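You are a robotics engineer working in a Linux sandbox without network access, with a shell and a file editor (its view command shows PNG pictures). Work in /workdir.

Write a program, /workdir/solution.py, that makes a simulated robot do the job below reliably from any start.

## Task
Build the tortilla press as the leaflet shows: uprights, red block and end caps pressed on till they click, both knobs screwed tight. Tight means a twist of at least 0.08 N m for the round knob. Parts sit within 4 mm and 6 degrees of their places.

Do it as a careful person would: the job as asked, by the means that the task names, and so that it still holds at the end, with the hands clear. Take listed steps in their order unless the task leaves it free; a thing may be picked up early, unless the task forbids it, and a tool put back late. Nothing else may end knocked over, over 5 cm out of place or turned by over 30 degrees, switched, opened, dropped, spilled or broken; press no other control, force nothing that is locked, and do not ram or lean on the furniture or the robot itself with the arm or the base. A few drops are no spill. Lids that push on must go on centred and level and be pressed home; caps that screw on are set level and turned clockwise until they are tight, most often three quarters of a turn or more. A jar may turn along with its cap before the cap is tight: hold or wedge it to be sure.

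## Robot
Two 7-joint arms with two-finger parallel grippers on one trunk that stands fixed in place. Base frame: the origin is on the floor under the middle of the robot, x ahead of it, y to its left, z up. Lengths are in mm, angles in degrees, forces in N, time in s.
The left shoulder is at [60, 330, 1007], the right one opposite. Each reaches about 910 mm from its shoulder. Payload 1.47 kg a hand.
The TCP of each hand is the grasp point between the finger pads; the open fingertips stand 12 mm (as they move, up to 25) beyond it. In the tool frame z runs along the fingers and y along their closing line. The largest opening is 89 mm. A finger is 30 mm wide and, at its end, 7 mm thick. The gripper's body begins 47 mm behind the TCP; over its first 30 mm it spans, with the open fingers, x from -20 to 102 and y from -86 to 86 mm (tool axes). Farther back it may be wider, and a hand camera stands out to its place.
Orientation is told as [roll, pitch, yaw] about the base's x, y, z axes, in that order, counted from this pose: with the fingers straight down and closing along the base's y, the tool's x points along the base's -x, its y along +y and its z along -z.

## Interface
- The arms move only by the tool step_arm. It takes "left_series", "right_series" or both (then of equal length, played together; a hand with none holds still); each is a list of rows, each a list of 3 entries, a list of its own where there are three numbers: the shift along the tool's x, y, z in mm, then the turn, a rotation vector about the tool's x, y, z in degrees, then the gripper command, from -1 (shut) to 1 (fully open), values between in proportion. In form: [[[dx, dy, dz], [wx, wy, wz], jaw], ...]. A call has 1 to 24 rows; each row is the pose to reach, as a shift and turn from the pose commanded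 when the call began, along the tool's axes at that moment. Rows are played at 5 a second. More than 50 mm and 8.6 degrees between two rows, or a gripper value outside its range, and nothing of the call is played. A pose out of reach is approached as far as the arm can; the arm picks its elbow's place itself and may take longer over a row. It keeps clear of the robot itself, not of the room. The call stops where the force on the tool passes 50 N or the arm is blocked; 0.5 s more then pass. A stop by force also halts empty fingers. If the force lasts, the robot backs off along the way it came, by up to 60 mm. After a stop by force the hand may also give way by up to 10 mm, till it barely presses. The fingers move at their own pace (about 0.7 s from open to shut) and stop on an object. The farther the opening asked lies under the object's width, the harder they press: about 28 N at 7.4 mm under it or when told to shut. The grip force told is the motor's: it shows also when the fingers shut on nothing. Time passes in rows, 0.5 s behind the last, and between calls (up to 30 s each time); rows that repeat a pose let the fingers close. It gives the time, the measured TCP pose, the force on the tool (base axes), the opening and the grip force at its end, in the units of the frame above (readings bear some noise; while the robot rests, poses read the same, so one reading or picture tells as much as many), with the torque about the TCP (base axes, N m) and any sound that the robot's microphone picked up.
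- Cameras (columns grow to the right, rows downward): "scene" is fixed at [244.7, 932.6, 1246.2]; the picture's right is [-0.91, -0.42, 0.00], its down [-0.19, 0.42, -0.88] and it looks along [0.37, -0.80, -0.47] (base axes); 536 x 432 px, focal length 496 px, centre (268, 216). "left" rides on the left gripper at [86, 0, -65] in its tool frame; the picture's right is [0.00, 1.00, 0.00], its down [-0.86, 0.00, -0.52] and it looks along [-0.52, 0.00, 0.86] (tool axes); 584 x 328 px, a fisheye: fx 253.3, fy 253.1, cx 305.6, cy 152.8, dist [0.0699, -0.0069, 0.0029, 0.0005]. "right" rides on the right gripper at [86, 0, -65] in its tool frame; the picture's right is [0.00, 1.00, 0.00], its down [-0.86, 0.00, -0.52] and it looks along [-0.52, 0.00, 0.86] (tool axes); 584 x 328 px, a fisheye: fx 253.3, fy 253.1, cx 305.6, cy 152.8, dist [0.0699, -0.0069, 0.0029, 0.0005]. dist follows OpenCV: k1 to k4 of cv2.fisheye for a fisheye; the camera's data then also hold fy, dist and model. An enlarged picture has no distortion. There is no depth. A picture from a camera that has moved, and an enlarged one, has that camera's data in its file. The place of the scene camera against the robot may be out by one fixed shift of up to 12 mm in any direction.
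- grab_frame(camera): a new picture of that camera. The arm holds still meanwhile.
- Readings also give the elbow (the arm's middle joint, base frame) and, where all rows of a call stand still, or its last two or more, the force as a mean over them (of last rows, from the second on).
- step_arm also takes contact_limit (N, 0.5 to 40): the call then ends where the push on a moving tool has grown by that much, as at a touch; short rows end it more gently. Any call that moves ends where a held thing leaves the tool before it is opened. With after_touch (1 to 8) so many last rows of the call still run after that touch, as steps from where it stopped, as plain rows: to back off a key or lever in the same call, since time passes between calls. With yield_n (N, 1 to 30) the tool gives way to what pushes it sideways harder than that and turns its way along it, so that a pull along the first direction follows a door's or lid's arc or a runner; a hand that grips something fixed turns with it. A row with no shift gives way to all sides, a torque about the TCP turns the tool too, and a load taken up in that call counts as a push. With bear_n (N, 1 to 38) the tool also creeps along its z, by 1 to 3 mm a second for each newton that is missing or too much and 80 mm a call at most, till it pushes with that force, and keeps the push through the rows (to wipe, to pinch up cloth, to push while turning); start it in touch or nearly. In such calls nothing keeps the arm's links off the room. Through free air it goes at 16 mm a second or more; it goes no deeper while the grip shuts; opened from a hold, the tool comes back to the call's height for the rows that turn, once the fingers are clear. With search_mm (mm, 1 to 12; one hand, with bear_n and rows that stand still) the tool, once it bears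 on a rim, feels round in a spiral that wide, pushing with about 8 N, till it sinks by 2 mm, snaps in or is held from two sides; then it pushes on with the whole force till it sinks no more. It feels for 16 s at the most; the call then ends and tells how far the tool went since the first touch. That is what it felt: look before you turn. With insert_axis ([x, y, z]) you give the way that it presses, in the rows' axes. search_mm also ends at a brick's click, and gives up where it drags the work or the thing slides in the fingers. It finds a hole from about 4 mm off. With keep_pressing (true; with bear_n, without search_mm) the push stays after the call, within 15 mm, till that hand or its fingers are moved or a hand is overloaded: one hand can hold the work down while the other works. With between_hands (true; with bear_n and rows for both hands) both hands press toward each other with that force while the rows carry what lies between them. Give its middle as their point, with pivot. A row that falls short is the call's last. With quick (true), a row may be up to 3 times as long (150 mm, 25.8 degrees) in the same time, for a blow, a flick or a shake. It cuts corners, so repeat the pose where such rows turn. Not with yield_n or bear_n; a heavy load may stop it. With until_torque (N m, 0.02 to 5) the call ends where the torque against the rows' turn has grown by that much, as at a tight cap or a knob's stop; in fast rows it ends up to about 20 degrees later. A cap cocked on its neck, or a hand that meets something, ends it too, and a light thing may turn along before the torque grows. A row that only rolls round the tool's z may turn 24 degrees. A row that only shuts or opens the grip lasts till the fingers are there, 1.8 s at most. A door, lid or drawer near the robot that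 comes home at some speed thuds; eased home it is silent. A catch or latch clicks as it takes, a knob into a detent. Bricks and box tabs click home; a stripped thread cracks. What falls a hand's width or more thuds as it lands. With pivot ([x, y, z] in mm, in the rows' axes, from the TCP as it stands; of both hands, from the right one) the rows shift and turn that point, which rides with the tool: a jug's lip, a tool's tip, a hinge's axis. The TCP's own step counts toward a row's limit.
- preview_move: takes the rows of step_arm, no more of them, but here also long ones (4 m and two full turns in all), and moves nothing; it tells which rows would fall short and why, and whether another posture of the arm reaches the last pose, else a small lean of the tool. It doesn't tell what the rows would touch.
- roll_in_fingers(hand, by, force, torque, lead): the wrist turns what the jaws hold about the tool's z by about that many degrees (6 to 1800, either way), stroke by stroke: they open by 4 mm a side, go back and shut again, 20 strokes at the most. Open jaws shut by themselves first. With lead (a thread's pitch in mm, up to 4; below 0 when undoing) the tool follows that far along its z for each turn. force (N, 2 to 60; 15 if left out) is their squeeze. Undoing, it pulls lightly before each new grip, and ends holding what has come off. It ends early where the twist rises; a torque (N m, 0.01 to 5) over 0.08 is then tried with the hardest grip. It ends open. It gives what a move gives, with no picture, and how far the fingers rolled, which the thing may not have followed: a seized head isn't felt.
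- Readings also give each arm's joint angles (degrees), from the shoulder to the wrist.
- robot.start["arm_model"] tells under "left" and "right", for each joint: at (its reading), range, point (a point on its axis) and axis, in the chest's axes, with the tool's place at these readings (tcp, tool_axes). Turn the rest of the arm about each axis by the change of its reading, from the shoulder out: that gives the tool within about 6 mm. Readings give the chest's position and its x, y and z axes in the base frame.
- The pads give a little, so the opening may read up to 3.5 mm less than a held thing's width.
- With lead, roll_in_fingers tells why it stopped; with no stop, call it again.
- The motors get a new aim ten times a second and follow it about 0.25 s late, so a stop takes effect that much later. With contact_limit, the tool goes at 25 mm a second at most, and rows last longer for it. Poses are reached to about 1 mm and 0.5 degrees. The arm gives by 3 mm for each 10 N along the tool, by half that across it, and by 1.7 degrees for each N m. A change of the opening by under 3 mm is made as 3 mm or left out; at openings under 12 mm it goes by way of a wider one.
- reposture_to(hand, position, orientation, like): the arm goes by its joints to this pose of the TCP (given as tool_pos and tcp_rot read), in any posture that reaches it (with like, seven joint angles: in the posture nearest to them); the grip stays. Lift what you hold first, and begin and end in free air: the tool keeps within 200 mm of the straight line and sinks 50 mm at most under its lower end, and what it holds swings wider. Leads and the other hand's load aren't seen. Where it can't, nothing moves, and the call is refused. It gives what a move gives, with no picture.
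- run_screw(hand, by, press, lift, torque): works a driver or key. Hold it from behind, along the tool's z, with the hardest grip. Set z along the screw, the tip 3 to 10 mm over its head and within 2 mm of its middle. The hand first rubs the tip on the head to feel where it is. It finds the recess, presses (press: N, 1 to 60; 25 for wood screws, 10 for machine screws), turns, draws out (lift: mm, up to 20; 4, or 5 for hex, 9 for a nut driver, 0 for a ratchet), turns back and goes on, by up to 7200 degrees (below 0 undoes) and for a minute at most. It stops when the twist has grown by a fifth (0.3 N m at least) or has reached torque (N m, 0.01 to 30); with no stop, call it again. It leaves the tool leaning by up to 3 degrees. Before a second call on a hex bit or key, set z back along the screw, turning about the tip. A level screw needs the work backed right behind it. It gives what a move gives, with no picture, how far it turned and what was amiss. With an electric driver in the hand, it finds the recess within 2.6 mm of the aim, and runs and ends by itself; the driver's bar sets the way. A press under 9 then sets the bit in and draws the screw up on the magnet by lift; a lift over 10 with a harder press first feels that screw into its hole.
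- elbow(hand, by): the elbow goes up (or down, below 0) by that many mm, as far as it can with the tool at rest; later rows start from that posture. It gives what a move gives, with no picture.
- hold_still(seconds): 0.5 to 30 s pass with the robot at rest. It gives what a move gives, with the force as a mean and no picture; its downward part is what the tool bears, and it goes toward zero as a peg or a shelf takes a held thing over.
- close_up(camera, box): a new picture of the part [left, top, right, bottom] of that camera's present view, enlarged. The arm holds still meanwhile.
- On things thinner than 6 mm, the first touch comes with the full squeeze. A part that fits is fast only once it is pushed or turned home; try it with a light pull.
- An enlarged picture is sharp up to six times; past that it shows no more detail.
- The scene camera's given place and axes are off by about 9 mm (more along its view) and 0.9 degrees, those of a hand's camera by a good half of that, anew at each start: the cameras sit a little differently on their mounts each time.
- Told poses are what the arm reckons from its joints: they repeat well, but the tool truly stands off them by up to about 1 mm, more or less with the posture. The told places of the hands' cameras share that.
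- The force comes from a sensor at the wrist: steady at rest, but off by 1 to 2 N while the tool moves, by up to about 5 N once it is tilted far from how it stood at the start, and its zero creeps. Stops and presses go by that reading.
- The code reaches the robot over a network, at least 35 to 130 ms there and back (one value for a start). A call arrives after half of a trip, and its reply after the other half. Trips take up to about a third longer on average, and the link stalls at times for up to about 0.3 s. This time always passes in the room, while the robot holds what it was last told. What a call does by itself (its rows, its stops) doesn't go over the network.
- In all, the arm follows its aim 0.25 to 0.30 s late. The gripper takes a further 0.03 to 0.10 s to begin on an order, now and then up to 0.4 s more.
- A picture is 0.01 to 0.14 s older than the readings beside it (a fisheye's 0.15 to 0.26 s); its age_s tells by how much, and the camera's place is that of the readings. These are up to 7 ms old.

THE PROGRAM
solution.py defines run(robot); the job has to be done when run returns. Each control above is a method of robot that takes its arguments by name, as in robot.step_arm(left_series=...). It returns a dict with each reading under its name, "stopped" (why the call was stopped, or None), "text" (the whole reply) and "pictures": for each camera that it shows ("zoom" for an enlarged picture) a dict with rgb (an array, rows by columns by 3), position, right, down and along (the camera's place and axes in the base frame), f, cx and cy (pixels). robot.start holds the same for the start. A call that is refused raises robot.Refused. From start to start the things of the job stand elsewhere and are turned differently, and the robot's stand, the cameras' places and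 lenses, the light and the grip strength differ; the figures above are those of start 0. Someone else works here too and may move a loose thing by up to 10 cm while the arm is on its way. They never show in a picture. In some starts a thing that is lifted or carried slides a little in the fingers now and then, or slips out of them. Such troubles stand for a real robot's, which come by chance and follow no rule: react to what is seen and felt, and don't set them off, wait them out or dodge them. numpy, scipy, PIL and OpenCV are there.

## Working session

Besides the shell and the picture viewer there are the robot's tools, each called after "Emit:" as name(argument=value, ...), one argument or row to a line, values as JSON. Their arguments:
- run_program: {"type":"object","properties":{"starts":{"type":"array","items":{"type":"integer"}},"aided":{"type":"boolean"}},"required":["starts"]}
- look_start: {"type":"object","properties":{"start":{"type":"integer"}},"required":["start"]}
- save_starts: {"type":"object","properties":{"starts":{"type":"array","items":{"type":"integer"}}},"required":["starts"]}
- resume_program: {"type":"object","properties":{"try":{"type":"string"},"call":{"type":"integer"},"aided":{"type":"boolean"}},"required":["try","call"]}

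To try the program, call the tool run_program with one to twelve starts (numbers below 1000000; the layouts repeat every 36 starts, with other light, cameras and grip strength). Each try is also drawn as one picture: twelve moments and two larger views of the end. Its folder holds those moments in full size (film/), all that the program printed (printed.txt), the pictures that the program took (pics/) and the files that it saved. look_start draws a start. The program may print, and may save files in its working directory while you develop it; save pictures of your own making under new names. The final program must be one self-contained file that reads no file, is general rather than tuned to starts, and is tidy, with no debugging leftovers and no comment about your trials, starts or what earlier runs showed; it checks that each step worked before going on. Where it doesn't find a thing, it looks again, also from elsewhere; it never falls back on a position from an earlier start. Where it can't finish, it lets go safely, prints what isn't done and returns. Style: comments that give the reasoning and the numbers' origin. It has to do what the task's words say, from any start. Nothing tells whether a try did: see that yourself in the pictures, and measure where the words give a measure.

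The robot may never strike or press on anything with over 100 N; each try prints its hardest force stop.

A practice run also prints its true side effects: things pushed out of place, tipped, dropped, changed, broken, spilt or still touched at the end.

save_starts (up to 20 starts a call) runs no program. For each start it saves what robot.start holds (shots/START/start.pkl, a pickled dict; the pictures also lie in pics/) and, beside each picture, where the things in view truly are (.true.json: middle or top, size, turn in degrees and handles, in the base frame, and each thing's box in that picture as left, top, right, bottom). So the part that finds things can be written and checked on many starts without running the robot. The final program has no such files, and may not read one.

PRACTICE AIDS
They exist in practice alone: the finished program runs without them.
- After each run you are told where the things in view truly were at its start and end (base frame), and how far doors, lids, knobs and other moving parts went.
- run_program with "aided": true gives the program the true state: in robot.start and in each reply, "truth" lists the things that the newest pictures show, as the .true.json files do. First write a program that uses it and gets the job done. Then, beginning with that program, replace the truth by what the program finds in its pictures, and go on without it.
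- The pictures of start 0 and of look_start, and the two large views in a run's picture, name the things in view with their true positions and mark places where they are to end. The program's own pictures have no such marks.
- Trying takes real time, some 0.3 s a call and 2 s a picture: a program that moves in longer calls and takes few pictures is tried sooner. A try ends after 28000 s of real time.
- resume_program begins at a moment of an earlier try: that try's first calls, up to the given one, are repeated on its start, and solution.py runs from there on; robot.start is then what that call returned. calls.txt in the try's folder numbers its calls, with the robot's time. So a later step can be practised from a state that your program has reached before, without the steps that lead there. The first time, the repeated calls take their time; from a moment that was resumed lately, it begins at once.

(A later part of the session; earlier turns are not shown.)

```bash
cd /workdir && cat src/f_bench.py src/g_plan.py
```

```text
# ----------------------------------------------------------------------------
# The bench: what lies where, and how much room it leaves
# ----------------------------------------------------------------------------
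FAR = 60.0      # room beyond this many mm is of no interest
FLAT_THINGS = (PLATE_BOARD, LEVER_BOARD, CLUTTER)
MARGIN = 12.0   # kept round the bulky parts of the hand, which are modelled roughly


class Thing:
    def __init__(self, shape, T):
        self.shape, self.T = shape, T
        self.seat = None    # its pose in the press frame, once it is mounted

    @property
    def middle(self):
        return apply(self.T, self.shape.middle)


class Bench:
    def __init__(self):
        self.things, self.table = [], 0.0

    def every(self, *shapes):
        return [thing for thing in self.things if thing.shape in shapes]

    def loose(self, shape):
        return [thing for thing in self.every(shape) if thing.seat is None]

    @property
    def mounted(self):
        return [thing for thing in self.things if thing.seat is not None]

    @property
    def press(self):
        """The press frame."""
        return self.every(BASE)[0].T

    @press.setter
    def press(self, T):
        for thing in self.mounted:
            thing.T = T @ thing.seat

    def screens(self, skip, near):
        """The things that may hide something near a point from a camera above."""
        return [(thing.shape, thing.T) for thing in self.things if thing not in skip and thing.shape not in FLAT_THINGS
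                and np.linalg.norm(thing.middle - near) < thing.shape.radius + 190]

    def room(self, points, skip=(), table=True):
        """How far each point is from the nearest thing."""
        flat = points.reshape(-1, 3)
        room = flat[:, 2] - self.table if table else np.full(len(flat), 2 * FAR)
        for thing in self.things:
            if thing not in skip:
                corners = apply(thing.T, thing.shape.corners)
                near = np.flatnonzero(((flat > corners.min(0) - 2 * FAR) & (flat < corners.max(0) + 2 * FAR)).all(1))
                room[near] = np.minimum(room[near], thing.shape.distance(apply(inv(thing.T), flat[near])))
        return room.reshape(points.shape[:-1])

    def hand_room(self, arm, tools, opening, skip=(), now=False):
        """The least room round the hand and its wrist, for a stack of tool poses.
        The other hand counts if it is at work, or if the move is to be made now."""
        balls = hand_balls(opening)
        points = np.concatenate([apply_each(tools, balls[:, :3]), arm.posture(tools)[2][:, None]], 1)
        radii = np.r_[balls[:, 3] + MARGIN * balls[:, 4], WRIST_RADIUS + MARGIN]
        room = self.room(points, skip) - radii
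        if now or arm.other.busy:
            for ball in arm.other.balls():
                room = np.minimum(room, np.linalg.norm(points - ball[:3], axis=-1) - ball[3] - radii)
        return np.minimum(room.min(1), FAR)

    def path_room(self, arm, poses):
        """The least room round the hand and what it holds, along a path."""
        tools, skip = np.array(poses), [arm.held]
        room = self.hand_room(arm, tools, max(arm.opening, arm.asked_opening), skip, now=True).min()
        if arm.held:
            outline = apply(arm.in_hand, np.r_[arm.held.shape.corners, arm.held.shape.samples[::3, :3]])
            room = min(room, self.room(apply_each(tools, outline), skip).min())
        return room


def route(arm, A, B):
    """Poses from A to B. The hand twists the way that does not wind the last joint past its stop."""
    (twist, swing), (last_twist, last_swing) = twist_and_swing(A[:3, :3]), twist_and_swing(B[:3, :3])
    way, options = B[:3, 3] - A[:3, 3], []
    for by in (wrap(last_twist - twist), wrap(last_twist - twist) - 360 * np.sign(wrap(last_twist - twist))):
        count = int(max(np.linalg.norm(way) / 40, np.hypot(by, np.linalg.norm(last_swing - swing)) / 7.5) + 1)
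        poses = [arm.within_reach(pose(A[:3, 3] + s * way, hand_rotation(twist + s * by, swing + s * (last_swing - swing))))
                 for s in np.linspace(0, 1, count + 1)]
        rolls = arm.posture(np.array(poses))[1]
        end = arm.roll + wrap(rolls[0] - arm.roll) + wrap(np.diff(rolls)).sum()
        options.append((max(abs(end), 178), abs(by), poses))
    return min(options, key=lambda option: option[:2])[2]


def travel(bench, arm, T):
    """Up, across and down to T, as low as leaves 25 mm of room; near by, straight there."""
    start = arm.pose
    distance, turning = gap(T, start)
    straight = line_poses(start, T, 15, 5)
    ends = min(bench.path_room(arm, [start]), bench.path_room(arm, [T]))
    if distance < 160 and turning < 30 and bench.path_room(arm, straight) > min(ends - 1, 20):
        stopped = arm.move(T)
    else:
        # Cloths and tools that are not modelled lie about the table, up to 110 mm high.
        lowest = max(start[2, 3], T[2, 3], bench.table + 160 * (distance > 200))
        for height in lowest + np.arange(0, 330, 30):
            across = route(arm, *(shifted(P, (0, 0, height - P[2, 3])) for P in (start, T)))
            if bench.path_room(arm, across) > 25:
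                break
        else:
            raise Trouble(f"the {arm.side} hand finds no free way")
        stopped = arm.follow(line_poses(start, across[0], 45)[:-1] + across)
        if stopped or max(gap(arm.pose, across[-1])) > 6:
            log("travel: reposture", stopped, gap(arm.pose, across[-1]))  # DEBUG
            arm.reposture(across[-1])
        stopped = arm.move(T) if max(gap(arm.pose, T)) > 2 else None
    if stopped or max(gap(arm.pose, T)) > 6:
        raise Trouble(f"the {arm.side} hand did not get to its place ({stopped or 'out of reach'})")


def park(bench, arm):
    """Takes a hand out to its own side, clear of the other arm's work."""
    place = vec(360, arm.sign * 470, bench.table + 290)
    if np.linalg.norm(arm.pose[:3, 3] - place) > 30:
        options = np.array([pose(place, hand_rotation(twist)) for twist in range(0, 360, 10)])
        travel(bench, arm, options[np.argmin(np.abs(arm.posture(options)[1] - np.clip(arm.roll, -110, 110)))])


# ----------------------------------------------------------------------------
# Choosing a grasp, and a place to lay a part down where one grasp will not do
# ----------------------------------------------------------------------------
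LEAN_LIMIT = 62     # beyond this the wrist comes down to the table
REGRASP_COST = 5    # all costs are about 1 for what is a little awkward
APPROACH = 36.0     # the fingers come and go along their length over this distance


class Grasps:
    """All ways to hold a shape, as tool poses in its frame; [k, t] is way k on its twin t."""

    def __init__(self, shape):
        tools, self.widths, costs, contacts = [], [], [], []
        for axis, width, points in shape.holds:
            tip = tip_reach(width)
            pad = np.array([(x, width / 2 - 1.2, tip - z) for x in np.arange(-13.5, 14, 3) for z in np.arange(1.5, 39, 3)])
            balls = hand_balls(width + 8)
            for point, a, past, side in itertools.product(points, range(0, 360, 15), (-6, -3, 0, 3, 6.5, 12, 18), (1, -1)):
                z = turn(axis, a) @ np.roll(axis, 1)
                G = pose(point + (past - tip) * z, np.array([np.cross(side * axis, z), side * axis, z]).T)
                touching = apply(G, pad[shape.distance(apply(G, pad)) < 0] * (1, 0, 1))
                area = 9 * len(touching)
                if area < 80 or (shape.distance(apply(G, balls[:, :3])) - balls[:, 3] - 4 * balls[:, 4]).min() < 3:
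                    continue
                contact = touching.mean(0)
                # Two pads of 28 N at a friction of 0.5 hold 28 N mm for each mm that the contact spreads.
                spread = np.linalg.norm(touching - contact, axis=1).mean()
                strain = 0.01 * shape.grams * (np.linalg.norm(contact - shape.middle) + 5) / (28 * spread)
                tools.append(G), self.widths.append(width), contacts.append(apply(inv(G), contact))
                costs.append(250 / area + 4 * strain)
        self.tools = np.array(shape.twins)[None] @ np.array(tools)[:, None]
        self.widths, self.costs, self.contacts = np.array(self.widths), np.array(costs), np.array(contacts)


grasps_of = functools.cache(Grasps)


def lean(tools):
    return np.degrees(np.arccos(np.clip(-tools[..., 2, 2], -1, 1)))


def arm_cost(arm, tools, lean_limit=LEAN_LIMIT):
    """Grows as the hand leans, the arm nears its full length or folds up, and the last joint nears its stop."""
    stretch, roll, _ = arm.posture(tools)
    cost = (lean(tools) / 45) ** 2 + (np.maximum(stretch - 0.86, 0) / 0.06) ** 2 + (np.maximum(0.5 - stretch, 0) / 0.1) ** 2
    cost += (np.maximum(np.abs(roll) - 120, 0) / 40) ** 2
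    # A leaning hand can trade the last joint against the elbow; an upright one cannot.
    wound = (np.abs(roll) > 163) & (lean(tools) < 35)
    return np.where((lean(tools) > lean_limit) | (stretch > 0.965) | (stretch < 0.36) | wound, np.inf, cost)


def hand_cost(bench, arm, tools, widths, play, thing, lean_limit=LEAN_LIMIT, way_in=None):
    """The cost of each tool pose with the fingers open by play round the thing, and of getting there
    along the fingers. The thing itself is left out; with way_in, the shut hand also comes that way."""
    cost = arm_cost(arm, tools, lean_limit)
    for width in np.unique(widths):
        room = np.full(len(tools), FAR)
        moves = [(width, 0 * Z, 0), (width + play, 0 * Z, 0), (width + play, 0 * Z, APPROACH / 2), (width + play, 0 * Z, APPROACH)]
        for opening, offset, back in moves + ([] if way_in is None else [(width, -way_in, 0)]):
            left = np.flatnonzero((widths == width) & np.isfinite(cost) & (room > 1.5))
            if len(left):
                there = pose(offset) @ tools[left] @ pose((0, 0, -back))
                room[left] = np.minimum(room[left], bench.hand_room(arm, there, opening, [thing]))
        cost += np.where(widths != width, 0, np.where(room > 1.5, 2.5 / np.maximum(room, 1), np.inf))
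    return cost


class Goal:
    """A pose for a part, the way in which it gets there, and how far the hand may lean there."""

    def __init__(self, T, way_in=-20 * Z, lean_limit=LEAN_LIMIT, arms=("left", "right")):
        self.T, self.way_in, self.lean_limit, self.arms = T, way_in, lean_limit, arms

    def costs(self, bench, arm, thing, tools, widths):
        """For tool poses in the part's frame, with a last axis for its twins."""
        stack, widths = (self.T @ tools).reshape(-1, 4, 4), np.repeat(widths, tools.shape[-3])
        cost = hand_cost(bench, arm, stack, widths, RELEASE_PLAY, thing, self.lean_limit, self.way_in)
        return cost.reshape(tools.shape[:-2]) + (0 if arm.side in self.arms else np.inf)


RELEASE_PLAY = 9


def resting(shape, up, yaw, spot):
    """The pose of a shape that lies on a spot with its direction up pointing upward."""
    R = turn(Z, yaw) @ aligning(up, Z)
    return pose(np.r_[spot[:2] - (R @ shape.middle)[:2], spot[2] - (shape.corners @ R.T)[:, 2].min()], R)


def free_spot(bench, thing):
    """The roomiest flat place for a part, on the base's disc, a board or the table between them."""
    spots = [bench.press[:3, 3]]
    for board in bench.every(PLATE_BOARD, LEVER_BOARD):
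        inset = min(thing.shape.radius, 70) + 5
        spots += [apply(board.T, (x, y, 0)) for x in np.linspace(inset - 165, 165 - inset, 9)
                  for y in np.linspace(inset - 120, 120 - inset, 7)]
    spots = np.array(spots)
    flats = bench.every(PLATE_BOARD, LEVER_BOARD, BASE)
    room = bench.room(spots + 15 * Z, flats + [thing], table=False) - thing.shape.radius
    for board in flats:
        for low, high in board.shape.boxes[1:]:
            room = np.minimum(room, np.linalg.norm(spots - apply(board.T, (low + high) / 2), axis=1) - 25 - thing.shape.radius)
    # Both the part's own side and a point 540 mm ahead, where a hand can lean every way, are near.
    handy = vec(540, np.clip(thing.middle[1], -330, 330), 0)
    return spots[np.argmax(np.minimum(room, 60) - 0.15 * np.linalg.norm((spots - handy)[:, :2], axis=1))]


def stopovers(bench, thing):
    spot = free_spot(bench, thing)
    return [Goal(resting(thing.shape, up, yaw, spot)) for up in thing.shape.rests
            for yaw in (range(0, 360, 30) if abs(up[2]) < 1 or len(thing.shape.twins) < 24 else [0])]


def pick_options(bench, arm, thing, skew):
    """For each way to hold the thing: the cost of taking it so, the tool pose and the opening to come with.
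    skew turns the hand out of true, about the vertical and about the level line along the pads;
    the shutting fingers then turn the part, which lets the arm reach a part that lies across, far away."""
    grasps = grasps_of(thing.shape)
    count, twins = grasps.tools.shape[:2]
    tools, widths = (thing.T @ grasps.tools).reshape(-1, 4, 4), np.repeat(grasps.widths, twins)
    plays = [(16, 0), (9, 1.5)]
    if any(skew):
        contacts = np.einsum("nij,nj->ni", tools[:, :3, :3], np.repeat(grasps.contacts, twins, 0)) + tools[:, :3, 3]
        R = turn(Z, skew[0]) @ turn(unit(np.cross(Z, tools[:, :3, 1])), skew[1])
        tools[:, :3, 3] = contacts + np.einsum("nij,nj->ni", R, tools[:, :3, 3] - contacts)
        tools[:, :3, :3] = R @ tools[:, :3, :3]
        plays = [(14 + 0.75 * abs(skew[0]) + 0.3 * abs(skew[1]), 2 + 0.1 * abs(skew[0]) + 0.2 * abs(skew[1]))]
    costs = np.array([hand_cost(bench, arm, tools, widths, play, thing) + extra for play, extra in plays])
    best = costs.min(0).reshape(count, twins).argmin(1) + twins * np.arange(count)
    openings = widths + np.array(plays)[costs.argmin(0), 0]
    return costs.min(0)[best] + grasps.costs, tools[best], openings[best], grasps.tools.reshape(-1, 4, 4)[best]


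class Plan:
    def __init__(self, cost, arm, thing, tool, opening, grasp, width, goal):
        self.cost, self.arm, self.thing, self.opening, self.width, self.goal = cost, arm, thing, opening, width, goal
        self.tool = inv(thing.T) @ tool     # where the tool goes, in the part's frame
        self.in_hand = inv(grasp)           # where the part then is, in the tool frame


def plan_move(bench, arms, things, goal, shun=()):
    """The cheapest first move of one of the things toward the goal, with up to two stopovers; or None.
    shun: tool poses that have failed."""
    grasps = grasps_of(things[0].shape)
    picks = functools.cache(functools.partial(pick_options, bench))

    def place_costs(place, thing):
        return np.array([place.costs(bench, arm, thing, grasps.tools, grasps.widths).min(1) for arm in arms])

    def cheapest(things, targets, skews):
        plans = []
        for thing, (a, arm), skew in itertools.product(things, enumerate(arms), skews):
            cost, tools, openings, holds = picks(arm, thing, skew)
            for failed in shun:     # a trace over 2.9 is a turn of under 18 degrees
                cost = cost + 6 * (np.einsum("nij,ij->n", tools[:, :3, :3], failed[:3, :3]) > 2.9)
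            for place, costs, rest in targets:
                k = np.argmin(cost + costs[a])
                plans.append(Plan(cost[k] + costs[a, k] + rest, arm, thing, tools[k], openings[k], holds[k], grasps.widths[k], place))
        return min(plans, key=lambda plan: plan.cost)

    direct = (goal, place_costs(goal, None), 0)
    plan = cheapest(things, [direct], [(0, 0)])
    if plan.cost > REGRASP_COST + 4:
        thing = min(things, key=lambda thing: (min(picks(arm, thing, (0, 0))[0].min() for arm in arms), thing.middle[0]))
        places = stopovers(bench, thing)
        costs = np.array([place_costs(place, thing) for place in places])
        rest = (costs + direct[1] + grasps.costs).min((1, 2)) + REGRASP_COST
        hops = np.array([(costs + c + grasps.costs).min((1, 2)) for c in costs]) + REGRASP_COST
        targets = [direct, *zip(places, costs, np.minimum(rest, (hops + rest).min(1)))]
        plan = min(plan, cheapest([thing], targets, [(0, 0)]), key=lambda plan: plan.cost)
        if not np.isfinite(plan.cost) or arm_cost(plan.arm, plan.thing.T @ plan.tool) > 4:
            skews = list(itertools.product((0, -12, 12, -24, 24), (0, -10, 10)))
            plan = min(plan, cheapest([thing], targets, skews), key=lambda plan: plan.cost)
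    return plan if np.isfinite(plan.cost) else None
```

```bash
cd /workdir && cat src/h_find.py src/i_hands.py src/j_base.py
```

```text
# ----------------------------------------------------------------------------
# Finding things
# ----------------------------------------------------------------------------
CELL = 2.5          # mm; a template is forgiven about one cell
DIRECTIONS = 12     # of edges
SURE = 0.7          # right poses are judged 0.75 to 0.95, wrong ones mostly under 0.65


class Chart:
    """What some pictures show of an area, as maps from above: edges by direction, and colours.
    There is a layer of maps for each height; on the right one all pictures agree."""

    def __init__(self, views, low, high, level):
        self.views, self.low, self.level, self.layers = views, vec(*low[:2]), level, {}
        self.size = tuple(np.ceil((vec(*high[:2]) - self.low) / CELL).astype(int))
        self.stacks = [self.flatten(view) for view in views]

    def flatten(self, view):
        """A picture's maps on the chart's own level; the last map tells where the picture shows anything."""
        fine = (2 * self.size[0], 2 * self.size[1])
        corners = np.float32([(0, 0), (100, 0), (100, 100), (0, 100)]) + np.float32(fine) / 2
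        places = np.c_[self.low + (corners - 0.5) * CELL / 2, np.full(4, self.level)]
        q = apply(inv(view.camera), places)
        H = cv2.getPerspectiveTransform(corners, np.float32(q[:, :2] / q[:, 2:] * view.focal + view.centre))

        def warp(image):
            return cv2.warpPerspective(image, H, fine, flags=cv2.INTER_LINEAR | cv2.WARP_INVERSE_MAP)

        shown = np.zeros(view.rgb.shape[:2], np.float32)
        shown[2:-2, 2:-2] = 1
        for corners in apply(view.tool, view.hand.corners).reshape(-1, 8, 3)[:-1]:
            cv2.fillConvexPoly(shown, cv2.convexHull(np.int32(view.project(corners))), 0)
        shown = cv2.erode(warp(shown), np.ones((7, 7), np.uint8))
        image = cv2.GaussianBlur(warp(view.blurred(1)), (0, 0), 0.7)
        slopes = [cv2.Sobel(image, -1, *order) / (8 * image + 160) for order in ((1, 0), (0, 1))]
        maps = []
        for a in np.radians(np.arange(DIRECTIONS) * 180 / DIRECTIONS):
            across = contrast(np.cos(a) * slopes[1] - np.sin(a) * slopes[0])
            along = contrast(np.cos(a) * slopes[0] + np.sin(a) * slopes[1])
            edge = np.maximum(across - 2 * along, 0)
            maps.append(cv2.GaussianBlur(cv2.dilate(edge ** 2 / (edge ** 2 + 0.035 ** 2), np.ones((3, 3), np.uint8)), (0, 0), 1))
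        for k, name in enumerate(COLOURS):
            colour = warp(np.float32(view.colours[..., k]) / 255)
            maps.append(cv2.dilate(colour, np.ones((3, 3), np.uint8)) if name in ("steel", "hole") else colour)
        return np.dstack([cv2.resize(m * shown, self.size, interpolation=cv2.INTER_AREA) for m in maps + [1]])

    def layer(self, z):
        """Seen from one eye, each other level is the chart's own, scaled about the point under the eye."""
        z = 4 * round(z / 4)
        if z not in self.layers:
            total = 0
            for view, stack in zip(self.views, self.stacks):
                eye = view.camera[:3, 3]
                scale = (eye[2] - self.level) / max(eye[2] - z, 30)
                M = np.c_[scale * np.eye(2), (1 - scale) * ((eye[:2] - self.low) / CELL - 0.5)]
                total = total + cv2.warpAffine(stack, M, self.size, flags=cv2.INTER_LINEAR | cv2.WARP_INVERSE_MAP)
            # What no picture shows counts as a little evidence, so that a half hidden thing is still tried.
            maps = (total[..., :-1] + 0.03) / (total[..., -1:] + 0.1)
            self.layers[z] = np.ascontiguousarray(255 * maps.transpose(2, 0, 1), np.uint8)
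        return self.layers[z]

    def match(self, shape, T):
        """For each cell, how well the shape, posed as T but shifted there, agrees with the maps."""
        eye = apply(inv(T), vec(0, 0, 1e5))
        points, along, weight = shape.edges(eye)[:3]
        along = along @ T[:3, :3].T
        channels = np.round(np.degrees(np.arctan2(along[:, 1], along[:, 0])) * DIRECTIONS / 180).astype(int) % DIRECTIONS
        every = len(points) // 70 + 1
        marks = [(points[::every], channels[::every], 0.6 * weight[::every] / weight[::every].sum())]
        spots = shape.seen_spots(eye)
        marks += [(spots[:, :3], DIRECTIONS + spots[:, 3].astype(int), 0.4 * spots[:, 4] / spots[:, 4].sum())]
        total = np.zeros(self.size[::-1], np.uint16)
        width, height = self.size
        for points, channels, weights in marks:
            points = apply(T, points)
            for (i, j), z, channel, w in zip(np.round(points[:, :2] / CELL).astype(int), points[:, 2], channels, weights):
                if abs(i) < width and abs(j) < height:
                    part = self.layer(z)[channel, max(j, 0):height + min(j, 0), max(i, 0):width + min(i, 0)]
                    total[max(-j, 0):height - max(j, 0), max(-i, 0):width - max(i, 0)] += part * np.uint16(round(200 * w))
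        return total / np.float32(200 * 255)

    def guesses(self, shape, up, floors, count, yaws=(0, 360)):
        """The best few poses of a shape with a given side up, on any of the floors."""
        span = 360 / len(shape.twins) if abs(up[2]) > 0.99 else 360
        step = min(15, np.degrees(1.8 * CELL / shape.radius))
        poses = [resting(shape, up, yaw, vec(0, 0, floor)) for floor in floors
                 for yaw in np.arange(yaws[0], min(yaws[1], yaws[0] + span), step)]
        best, which = np.zeros(self.size[::-1], np.float32), np.zeros(self.size[::-1], int)
        for k, T in enumerate(poses):
            score = self.match(shape, T)
            which[score > best] = k
            best = np.maximum(best, score)
        found = []
        for _ in range(count):
            j, i = np.unravel_index(best.argmax(), best.shape)
            found.append((best[j, i], shifted(poses[which[j, i]], np.r_[self.low + CELL * vec(i + 0.5, j + 0.5), 0])))
            cv2.circle(best, (int(i), int(j)), int(np.clip(0.5 * shape.radius, 10, 30) / CELL), 0, -1)
        return found


def colour_share(shape, T, views, screens):
    """How well the pictures show the shape's colours on it, and its own colour nowhere just outside it; 0 to 1."""
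    on, off = [], []
    for view in views:
        eye = apply(inv(T), view.camera[:3, 3])

        def seen(points, colours, weights):
            shown = view.shows(apply(T, points), 2, screens)
            u, v = np.round(view.project(apply(T, points[shown]))).astype(int).T
            return np.c_[view.colours[v, u, colours[shown].astype(int)] / 255, weights[shown]]

        spots = shape.seen_spots(eye)
        on.append(seen(spots[:, :3], spots[:, 3], spots[:, 4]))
        points, along = shape.edges(eye)[:2]
        across = 3 * unit(np.cross(along, eye - points))
        beside = np.r_[points + across, points - across]
        beside = beside[~shape.hides(2 * beside - eye, eye, 2)]
        off.append(seen(beside, np.full(len(beside), COLOURS.index(shape.colour)), np.ones(len(beside))))
    on, off = (rows[:, 0] @ rows[:, 1] / max(rows[:, 1].sum(), 1) for rows in map(np.concatenate, (on, off)))
    return on - off * (shape.colour in ("brown", "red", "black", "yellow"))


def judge(bench, thing, T, views, spread=(5, 5, 4, 8, 8, 6), spans=(6, 3, 1.5)):
    """Fits the thing from the guess T. Returns how good the result is, up to 1, and the pose."""
    shape, screens = thing.shape, bench.screens([thing], apply(T, thing.shape.middle))
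    T, edges = fit(alone(shape), T, views, spread, spans, screens)
    quality = 0.7 * edges + 0.3 * colour_share(shape, T, views, screens)
    if shape.holds:
        # It can neither float nor lie inside something else. The boards' frames are hollow, so they may be entered.
        outline = apply(T, np.r_[shape.corners, shape.samples[::2, :3], shape.core])
        sunk = -bench.room(outline, [thing] + bench.every(*FLAT_THINGS)).min()
        quality -= 0.06 * (max(sunk - 2.5, 0) + max(bench.room(outline, [thing]).min() - 4, 0))
    return quality, T


def variants(shape, T):
    """Poses that look much like T from above: end for end, and propped up on an edge or a frame."""
    middle = apply(T, shape.middle)
    long = T[:3, np.argmax(np.ptp(shape.corners, axis=0))]
    long = unit(long * (1, 1, 0)) if abs(long[2]) < 0.7 else T[:3, 0]
    turns = [turn(long, roll) for roll in (-28, -14, 14, 28)] + [turn(np.cross(Z, long), pitch) for pitch in (-8, 8)]
    if shape.radius > 100:
        turns = [turn(long, roll) for roll in (-18, -6, 6, 18)] + [turn(np.cross(Z, long), pitch) for pitch in (-4, 4)]
    return [pose(middle, R) @ pose(-middle) @ T for R in turns]


def settle(bench, thing, T, views):
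    """Judges a guess and its variants, and returns the best."""
    middle = apply(T, thing.shape.middle)
    views = sorted((view for view in views if view.shows(apply(T, thing.shape.samples[:, :3])).mean() > 0.15),
                   key=lambda view: np.linalg.norm(view.camera[:3, 3] - middle) / view.focal ** 0.3)[:4]
    if not views:
        return 0.0, T
    best = judge(bench, thing, T, views)
    if thing.shape.holds and best[0] > 0.35:
        for _ in range(2):
            middle = apply(best[1], thing.shape.middle)
            flipped = pose(middle, turn(Z, 180)) @ pose(-middle) @ best[1]
            tries = [flipped] + variants(thing.shape, best[1])
            better = max((judge(bench, thing, guess, views) for guess in tries), key=lambda result: result[0])
            if better[0] < best[0] + 0.01:
                break
            best = better
    return best


def search(bench, chart, shape, count, floors, yaws=(0, 360), least=SURE):
    """Adds up to count things of a shape that the chart shows to the bench, and returns them."""
    guesses = [guess for up in [*shape.rests, *shape.perches] for guess in chart.guesses(shape, up, floors, count + 2, yaws)]
    guesses.sort(key=lambda guess: -guess[0])
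    thing = Thing(shape, np.eye(4))
    results = [settle(bench, thing, T, chart.views) for score, T in guesses[:3 * count + 4] if score > 0.65 * guesses[0][0]]
    log("search", shape.name, [(round(float(g[0]), 2), round(float(r[0]), 2)) for g, r in zip(guesses, results)])  # DEBUG
    found = []
    for quality, T in sorted(results, key=lambda result: -result[0]):
        inner = apply(T, shape.core)
        if quality > least and len(found) < count and all(shape.distance(apply(inv(f.T), inner)).min() > 1 for f in found):
            found.append(Thing(shape, T))
            found[-1].quality = quality  # DEBUG
    bench.things += found
    return found


# ----------------------------------------------------------------------------
# Measuring, picking up and putting down
# ----------------------------------------------------------------------------
class Hands:
    def __init__(self, link, bench):
        self.link, self.bench, self.arms = link, bench, link.arms

    def go(self, arm, T):
        """Travels to T, with the other hand out of the way unless it is at work."""
        other = arm.other
        near = min(np.linalg.norm((other.pose - P)[:2, 3]) for P in (T, arm.pose, (T + arm.pose) / 2))
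        if near < 420 and not other.held and not other.busy:
            park(self.bench, other)
        travel(self.bench, arm, T)

    def viewpoint(self, arm, point, distance, bearing=None, slant=25):
        """A tool pose from which the camera sees a point from that far, slant degrees off the vertical,
        and if it can, from the given bearing. Returns its cost too."""
        options = []
        for twist, tilt in itertools.product(range(0, 360, 15), (-30, -15, 0, 15, 30)):
            # The camera sees from 5 to 42 degrees off the fingers' line, with the picture's middle at 31.
            R, slope = turn(Z, twist) @ turn(Y, -tilt) @ DOWN, np.clip(slant, tilt + 5, tilt + 42)
            eye = point + distance * turn(Z, twist) @ turn(Y, -slope) @ Z
            cost = abs(slope - slant) / 8 + ((slope - tilt - 25) / 20) ** 2 + gap(pose(rotation=R), arm.pose)[1] / 180
            if bearing is not None:
                cost += (wrap(twist + 180 - bearing) / 30) ** 2
            options.append((cost, pose(eye - R @ CAMERA_MOUNT[:3, 3], R)))
        tools = np.array([T for _, T in options])
        costs = vec(*(cost for cost, _ in options)) + arm_cost(arm, tools)
        costs[self.bench.hand_room(arm, tools, FULL_OPENING) < 15] = np.inf
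        return costs.min(), tools[costs.argmin()]

    def look_from(self, arm, point, radius, distance, bearing=None, slant=25):
        cost, T = self.viewpoint(arm, point, distance, bearing, slant)
        if not np.isfinite(cost):
            raise Trouble(f"the {arm.side} camera cannot get a view")
        arm.asked_opening = FULL_OPENING
        self.go(arm, T)
        return arm.look(point, radius)

    def calibrate(self, arm):
        """Finds how the camera truly sits on the hand, from views of the base with the hand turned and tilted."""
        middle = self.bench.press[:3, 3]
        toward = heading(arm.shoulder - middle)
        views = [self.look_from(arm, middle, 175, distance, toward + arm.sign * bearing, slant)
                 for distance, bearing, slant in ((320, 50, 20), (270, 70, 60), (300, 140, 25), (320, 215, 0))]
        base = self.bench.every(BASE)
        self.bench.press, score = fit(alone(BASE), self.bench.press, views, (20, 20, 10, 0.1, 0.1, 5), (20, 10, 5, 2.5, 1.5),
                                      self.bench.screens(base, middle), calibrate=True)
        log("calibrate", arm.side, pp(self.bench.press), score, np.round(difference(arm.mount_error, np.eye(4)), 2).tolist())  # DEBUG
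        overlay("cal " + arm.side, views, [(BASE, self.bench.press)], 0.6)  # DEBUG
        if score < 0.4:
            raise Trouble(f"the {arm.side} camera's pictures of the base do not agree")
        return views

    def fit_press(self, views, spread=(2, 2, 1, 0.2, 0.2, 0.7), spans=(4, 2, 1.2)):
        """Measures where the press stands, as this camera sees it from here."""
        mounted = self.bench.mounted
        members = [(thing.shape, thing.seat) for thing in mounted]
        level = pose(self.bench.press[:3, 3], turn(Z, heading(self.bench.press[:3, 0])))
        T, score = fit(members, level, views, spread, spans, self.bench.screens(mounted + [view.arm.held for view in views], level[:3, 3]))
        log("  press", difference(T, self.bench.press), score)  # DEBUG
        if score > 0.25:
            self.bench.press = T
        return score

    def fit_thing(self, thing, views, spread=(6, 6, 3, 6, 6, 8), spans=(7, 3.5, 1.5)):
        T, score = fit(alone(thing.shape), thing.T, views, spread, spans, self.bench.screens([thing], thing.middle))
        log("  fit", thing.shape.name, difference(T, thing.T), score)  # DEBUG
        overlay("fit " + thing.shape.name, views, [(thing.shape, T)])  # DEBUG
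        return T, score

    def fit_held(self, arm, views):
        """Measures how the part sits in the fingers. It can slide between the pads and turn about their line."""
        views = [view.from_tool() for view in views]
        T, score = fit(alone(arm.held.shape), arm.in_hand, views, (3, 1, 3, 0.7, 5, 0.7), (5, 2.5, 1.2))
        log("  held", difference(T, arm.in_hand), score)  # DEBUG
        overlay("held " + arm.held.shape.name, views, [(arm.held.shape, T)])  # DEBUG
        arm.in_hand = T
        return score

    def pick(self, plan):
        arm, thing = plan.arm, plan.thing
        back = pose((0, 0, -APPROACH))
        size = thing.shape.radius + 20
        # Two looks on the way in, a good 30 degrees apart, fix its place to some tenths of a mm.
        ready = thing.T @ plan.tool @ back
        arm.asked_opening = FULL_OPENING
        aside = [arm.within_reach(shifted(ready @ pose((x, 0, -20)), 65 * Z)) for x in (-60, -30, 0)]
        self.go(arm, aside[np.argmax(np.minimum(self.bench.hand_room(arm, np.array(aside), FULL_OPENING), 20))])
        views = [arm.look(thing.middle, size)]
        arm.asked_opening = plan.opening
        travel(self.bench, arm, ready)
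        views.append(arm.look(thing.middle, size))
        T, score = self.fit_thing(thing, views)
        if score < 0.4:
            raise Trouble(f"the {thing.shape.name} is not where it was")
        thing.T = T
        tool = T @ plan.tool
        arm.follow(line_poses(arm.pose, tool @ pose((0, 0, -14)), 12))
        if arm.move(tool, 3, contact_limit=7):
            log("  touched at", difference(arm.pose, tool), arm.force)  # DEBUG
            if gap(arm.pose, tool)[0] > 4:
                arm.move(tool @ back)
                raise Trouble(f"the fingers met something on the way to the {thing.shape.name}")
            arm.shift(1.5 * Z)
        there = arm.pose
        arm.grip(0)
        log("  grip", arm.opening, plan.width, difference(there, tool))  # DEBUG
        if not -4.5 < arm.opening - plan.width < 2:
            arm.grip(plan.opening)
            arm.move(tool @ back)
            raise Trouble(f"the fingers did not close on the {thing.shape.name}")
        # The pads centre and square the part; along them it stays where it lay.
        miss = (inv(tool) @ there)[:3, 3] * (1, 0, 1)
        arm.held, arm.in_hand, arm.width = thing, shifted(plan.in_hand, -miss), arm.opening
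        arm.follow(line_poses(arm.pose, shifted(arm.pose, 12 * Z), 6) + [shifted(arm.pose, 40 * Z)])
        self.check_hold(arm)

    def check_hold(self, arm):
        if abs(arm.opening - arm.width) > 3:
            name, arm.held = arm.held.shape.name, None
            raise Trouble(f"the {name} slipped out of the fingers")

    def let_go(self, arm, play=RELEASE_PLAY):
        thing = arm.held
        thing.T, arm.held = arm.pose @ arm.in_hand, None
        arm.grip(arm.width + play + 1.5)
        arm.move(arm.pose @ pose((0, 0, -APPROACH)), 12)

    def best_twin(self, arm, goal):
        """Of the poses in which the held part looks the same at its goal, the one that suits the hand."""
        twins = np.array(arm.held.shape.twins)
        slack = Goal(goal.T, goal.way_in, goal.lean_limit + 15, goal.arms)
        costs = slack.costs(self.bench, arm, arm.held, (twins @ inv(arm.in_hand))[None], [arm.width])[0]
        tools = goal.T @ twins @ inv(arm.in_hand)
        turning = [gap(T, arm.pose)[1] / 200 for T in tools]
        return twins[np.argmin(np.minimum(costs, 50 + np.minimum(arm_cost(arm, tools), 50)) + turning)]

    def put_down(self, arm, goal):
        T = goal.T @ self.best_twin(arm, goal)
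        self.go(arm, shifted(T @ inv(arm.in_hand), 25 * Z))
        self.check_hold(arm)
        self.fit_held(arm, [arm.look(apply(arm.pose @ arm.in_hand, arm.held.shape.middle), arm.held.shape.radius + 10)])
        tool = T @ inv(arm.in_hand)
        arm.move(shifted(tool, 5 * Z), 10)
        arm.move(shifted(tool, -4 * Z), 0.7, contact_limit=2.5)
        log("  put down", difference(arm.pose, tool), arm.force)  # DEBUG
        thing = arm.held
        self.let_go(arm)
        thing.T = T

    def take(self, shape, goal):
        """Gets a part of this shape into a hand, so that it can go to the goal. Returns the arm."""
        thing = None
        for _ in range(4):
            plan = plan_move(self.bench, self.arms, [thing] if thing else self.bench.loose(shape), goal)
            if plan is None:
                raise Trouble(f"no hand can take the {shape.name}")
            log("plan", shape.name, plan.arm.side, plan.cost, pp(plan.thing.T @ plan.tool), plan.opening, plan.goal is goal or pp(plan.goal.T))  # DEBUG
            self.pick(plan)
            if plan.goal is goal:
                return plan.arm
            self.put_down(plan.arm, plan.goal)
            thing = plan.thing
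        raise Trouble(f"the {shape.name} will not lie as needed")

    def line_up(self, arm, seat, goal, back, spot, radius):
        """Brings the held part to back (a shift in the press frame) off its seat, and measures part and press
        there in the same pictures, so that the errors of camera and arm cancel. Returns the tool's pose at the seat."""
        seat = seat @ self.best_twin(arm, goal)

        def tool(offset):
            return self.bench.press @ pose(offset) @ seat @ inv(arm.in_hand)

        views = []
        for offset in (back + 45 * Z, back):
            self.go(arm, arm.within_reach(tool(offset)) if not views else tool(offset))
            self.check_hold(arm)
            views.append(arm.look(apply(self.bench.press, spot + offset / 3), radius))
            self.fit_held(arm, views[-1:])
            self.fit_press(views)
        overlay("line up", views, [(t.shape, t.T) for t in self.bench.mounted])  # DEBUG
        return tool(np.zeros(3))


# ----------------------------------------------------------------------------
# Setting the base straight
# ----------------------------------------------------------------------------
# Turned so, the cheeks are on the side of the left board and the posts on that of the right one,
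# where they lie, and pins and caps go in just as they lie on their board, along the robot's x.
WORK_HEADING = -90
BASE_RIM = np.array([(x, y, -BASE_HEIGHT + 6) for x in np.linspace(-140, 140, 15) for y in np.linspace(-85, 85, 9)
                     if abs(x) == 140 or abs(y) == 85])


def base_room(bench, poses):
    points = apply_each(np.array(poses), BASE_RIM)
    return bench.room(points, bench.every(BASE), table=False).min(1)


def work_place(bench):
    """Where the base is best built on: as near as the boards show the table to reach, but no nearer than
    520 mm, where a leaning hand would crowd the trunk; between the shoulders; and clear of everything."""
    nearest = min(board.T[0, 3] for board in bench.every(PLATE_BOARD, LEVER_BOARD)) - 80
    spots = np.array([(nearest + x, y, bench.press[2, 3]) for x in range(0, 130, 10) for y in range(-160, 161, 10)])
    poses = [pose(spot, turn(Z, WORK_HEADING)) for spot in spots]
    leaflets = [np.maximum(leaflet.T[0, 3] - spots[:, 0], 0) for leaflet in bench.every(LEAFLET)]
    cost = np.abs(spots[:, 0] - 530) / 40 + np.abs(spots[:, 1] + 20) / 60 + np.maximum(45 - base_room(bench, poses), 0) / 6
    cost += sum(np.maximum(190 - distance, 0) / 20 for distance in leaflets)
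    return poses[np.argmin(cost)]


def base_path(bench, goal):
    """Poses that slide the base to the goal. It turns where it has most room: here, there, or on a spot between."""
    start = bench.press
    yaw, by = heading(start[:3, 0]), wrap(heading(goal[:3, 0]) - heading(start[:3, 0]))
    middle, options = (start[:3, 3] + goal[:3, 3]) / 2, []
    vias = [middle + (x, y, 0) for x in range(-30, 61, 30) for y in range(-90, 91, 30)] + [middle, start[:3, 3], goal[:3, 3]]
    for via, turning, (first, second) in itertools.product(vias, (by, by - 360 * np.sign(by)), ((0, 1), (0.5, 0.5))):
        stops = [(start[:3, 3], 0), (via, first), (via, second), (goal[:3, 3], 1)]
        poses = []
        for (a, s), (b, t) in itertools.pairwise(stops):
            count = int(np.ceil(max(np.linalg.norm(b - a) / 10, abs(turning) * (t - s) / 4)))
            poses += [pose(a + k * (b - a), turn(Z, yaw + turning * (s + k * (t - s)))) for k in np.arange(1, count + 1) / max(count, 1)]
        # Dragged by one end it strays by up to 15 mm.
        options.append((len(poses) + 0.3 * np.maximum(25 - base_room(bench, poses), 0).sum(), poses))
    return min(options, key=lambda option: option[0])[1]


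def slide_base(hands):
    """Drags the base by the web between two mortises, stroke by stroke, looking after each."""
    bench = hands.bench
    goal = work_place(bench)
    log("work place", pp(goal))  # DEBUG
    for _ in range(7):
        distance, turning = gap(bench.press, goal)
        if distance < 20 and turning < 7:
            return
        path = np.array([bench.press] + base_path(bench, goal))
        options = []
        for arm, (x, y), twist, tilt in itertools.product(hands.arms, ((-HINGE_X, CHEEK_Y), (HINGE_X, POST_Y)), (0, 180), (0,)):
            grip = pose((x, 0, 7), hand_rotation(twist))
            costs = arm_cost(arm, path @ grip)
            costs[1:][np.abs(np.diff(arm.posture(path @ grip)[1])) > 90] = np.inf
            costs[bench.hand_room(arm, path @ grip, 2 * y - 14, bench.every(BASE)) < 5] = np.inf
            count = min(np.isfinite(np.cumsum(costs)).sum(), 32)
            if count > 1:
                options.append((costs[:count].mean() - count, arm, grip, 2 * y - 18.8, count))
        if not options:
            raise Trouble("no hand can take hold of the base")
        _, arm, grip, web, count = min(options, key=lambda option: option[0])
        # The fingers are 13 mm thick in an 18.8 mm mortise: 2.5 mm off the web they have play both ways.
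        arm.asked_opening = web + 5
        hands.go(arm, shifted(bench.press @ grip, 45 * Z))
        hands.fit_press([arm.look(apply(bench.press, grip[:3, 3] * (1, 0, 0)), 80)], (4, 4, 1, 0.2, 0.2, 2), (6, 3, 1.5))
        arm.move(shifted(bench.press @ grip, 24 * Z), 12)
        if arm.move(bench.press @ grip, 3, contact_limit=8):
            arm.shift(45 * Z)
            continue
        arm.grip(0)
        stopped = arm.follow(list(path[1:count] @ grip))
        log("drag", arm.side, count, len(path), stopped, arm.opening, arm.force)  # DEBUG
        arm.grip(web + 5)
        # The gripped end went with the hand, but the base lags by some degrees about it.
        end = pose(np.r_[arm.pose[:2, 3], bench.press[2, 3]], turn(Z, heading((arm.pose @ inv(grip))[:3, 0])))
        guesses = [end @ pose(rotation=turn(Z, lag)) @ pose(grip[:3, 3] * (-1, 0, 0)) for lag in range(-15, 16, 3)]
        bench.press = guesses[5]
        arm.shift(45 * Z, 8)
        view = hands.look_from(arm, bench.press[:3, 3], 190, 330)
        screens = bench.screens(bench.every(BASE), end[:3, 3])
        bench.press, score = max((fit(alone(BASE), T, [view], (8, 8, 1, 0.2, 0.2, 4), (10, 5, 2), screens) for T in guesses),
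                                 key=lambda result: result[1])
        log("base at", pp(bench.press), score)  # DEBUG
        if score < 0.5:
            raise Trouble("the base is not where it was dragged to")
        overlay("base", [view], [(BASE, bench.press)])  # DEBUG
    raise Trouble("the base could not be set straight")
```

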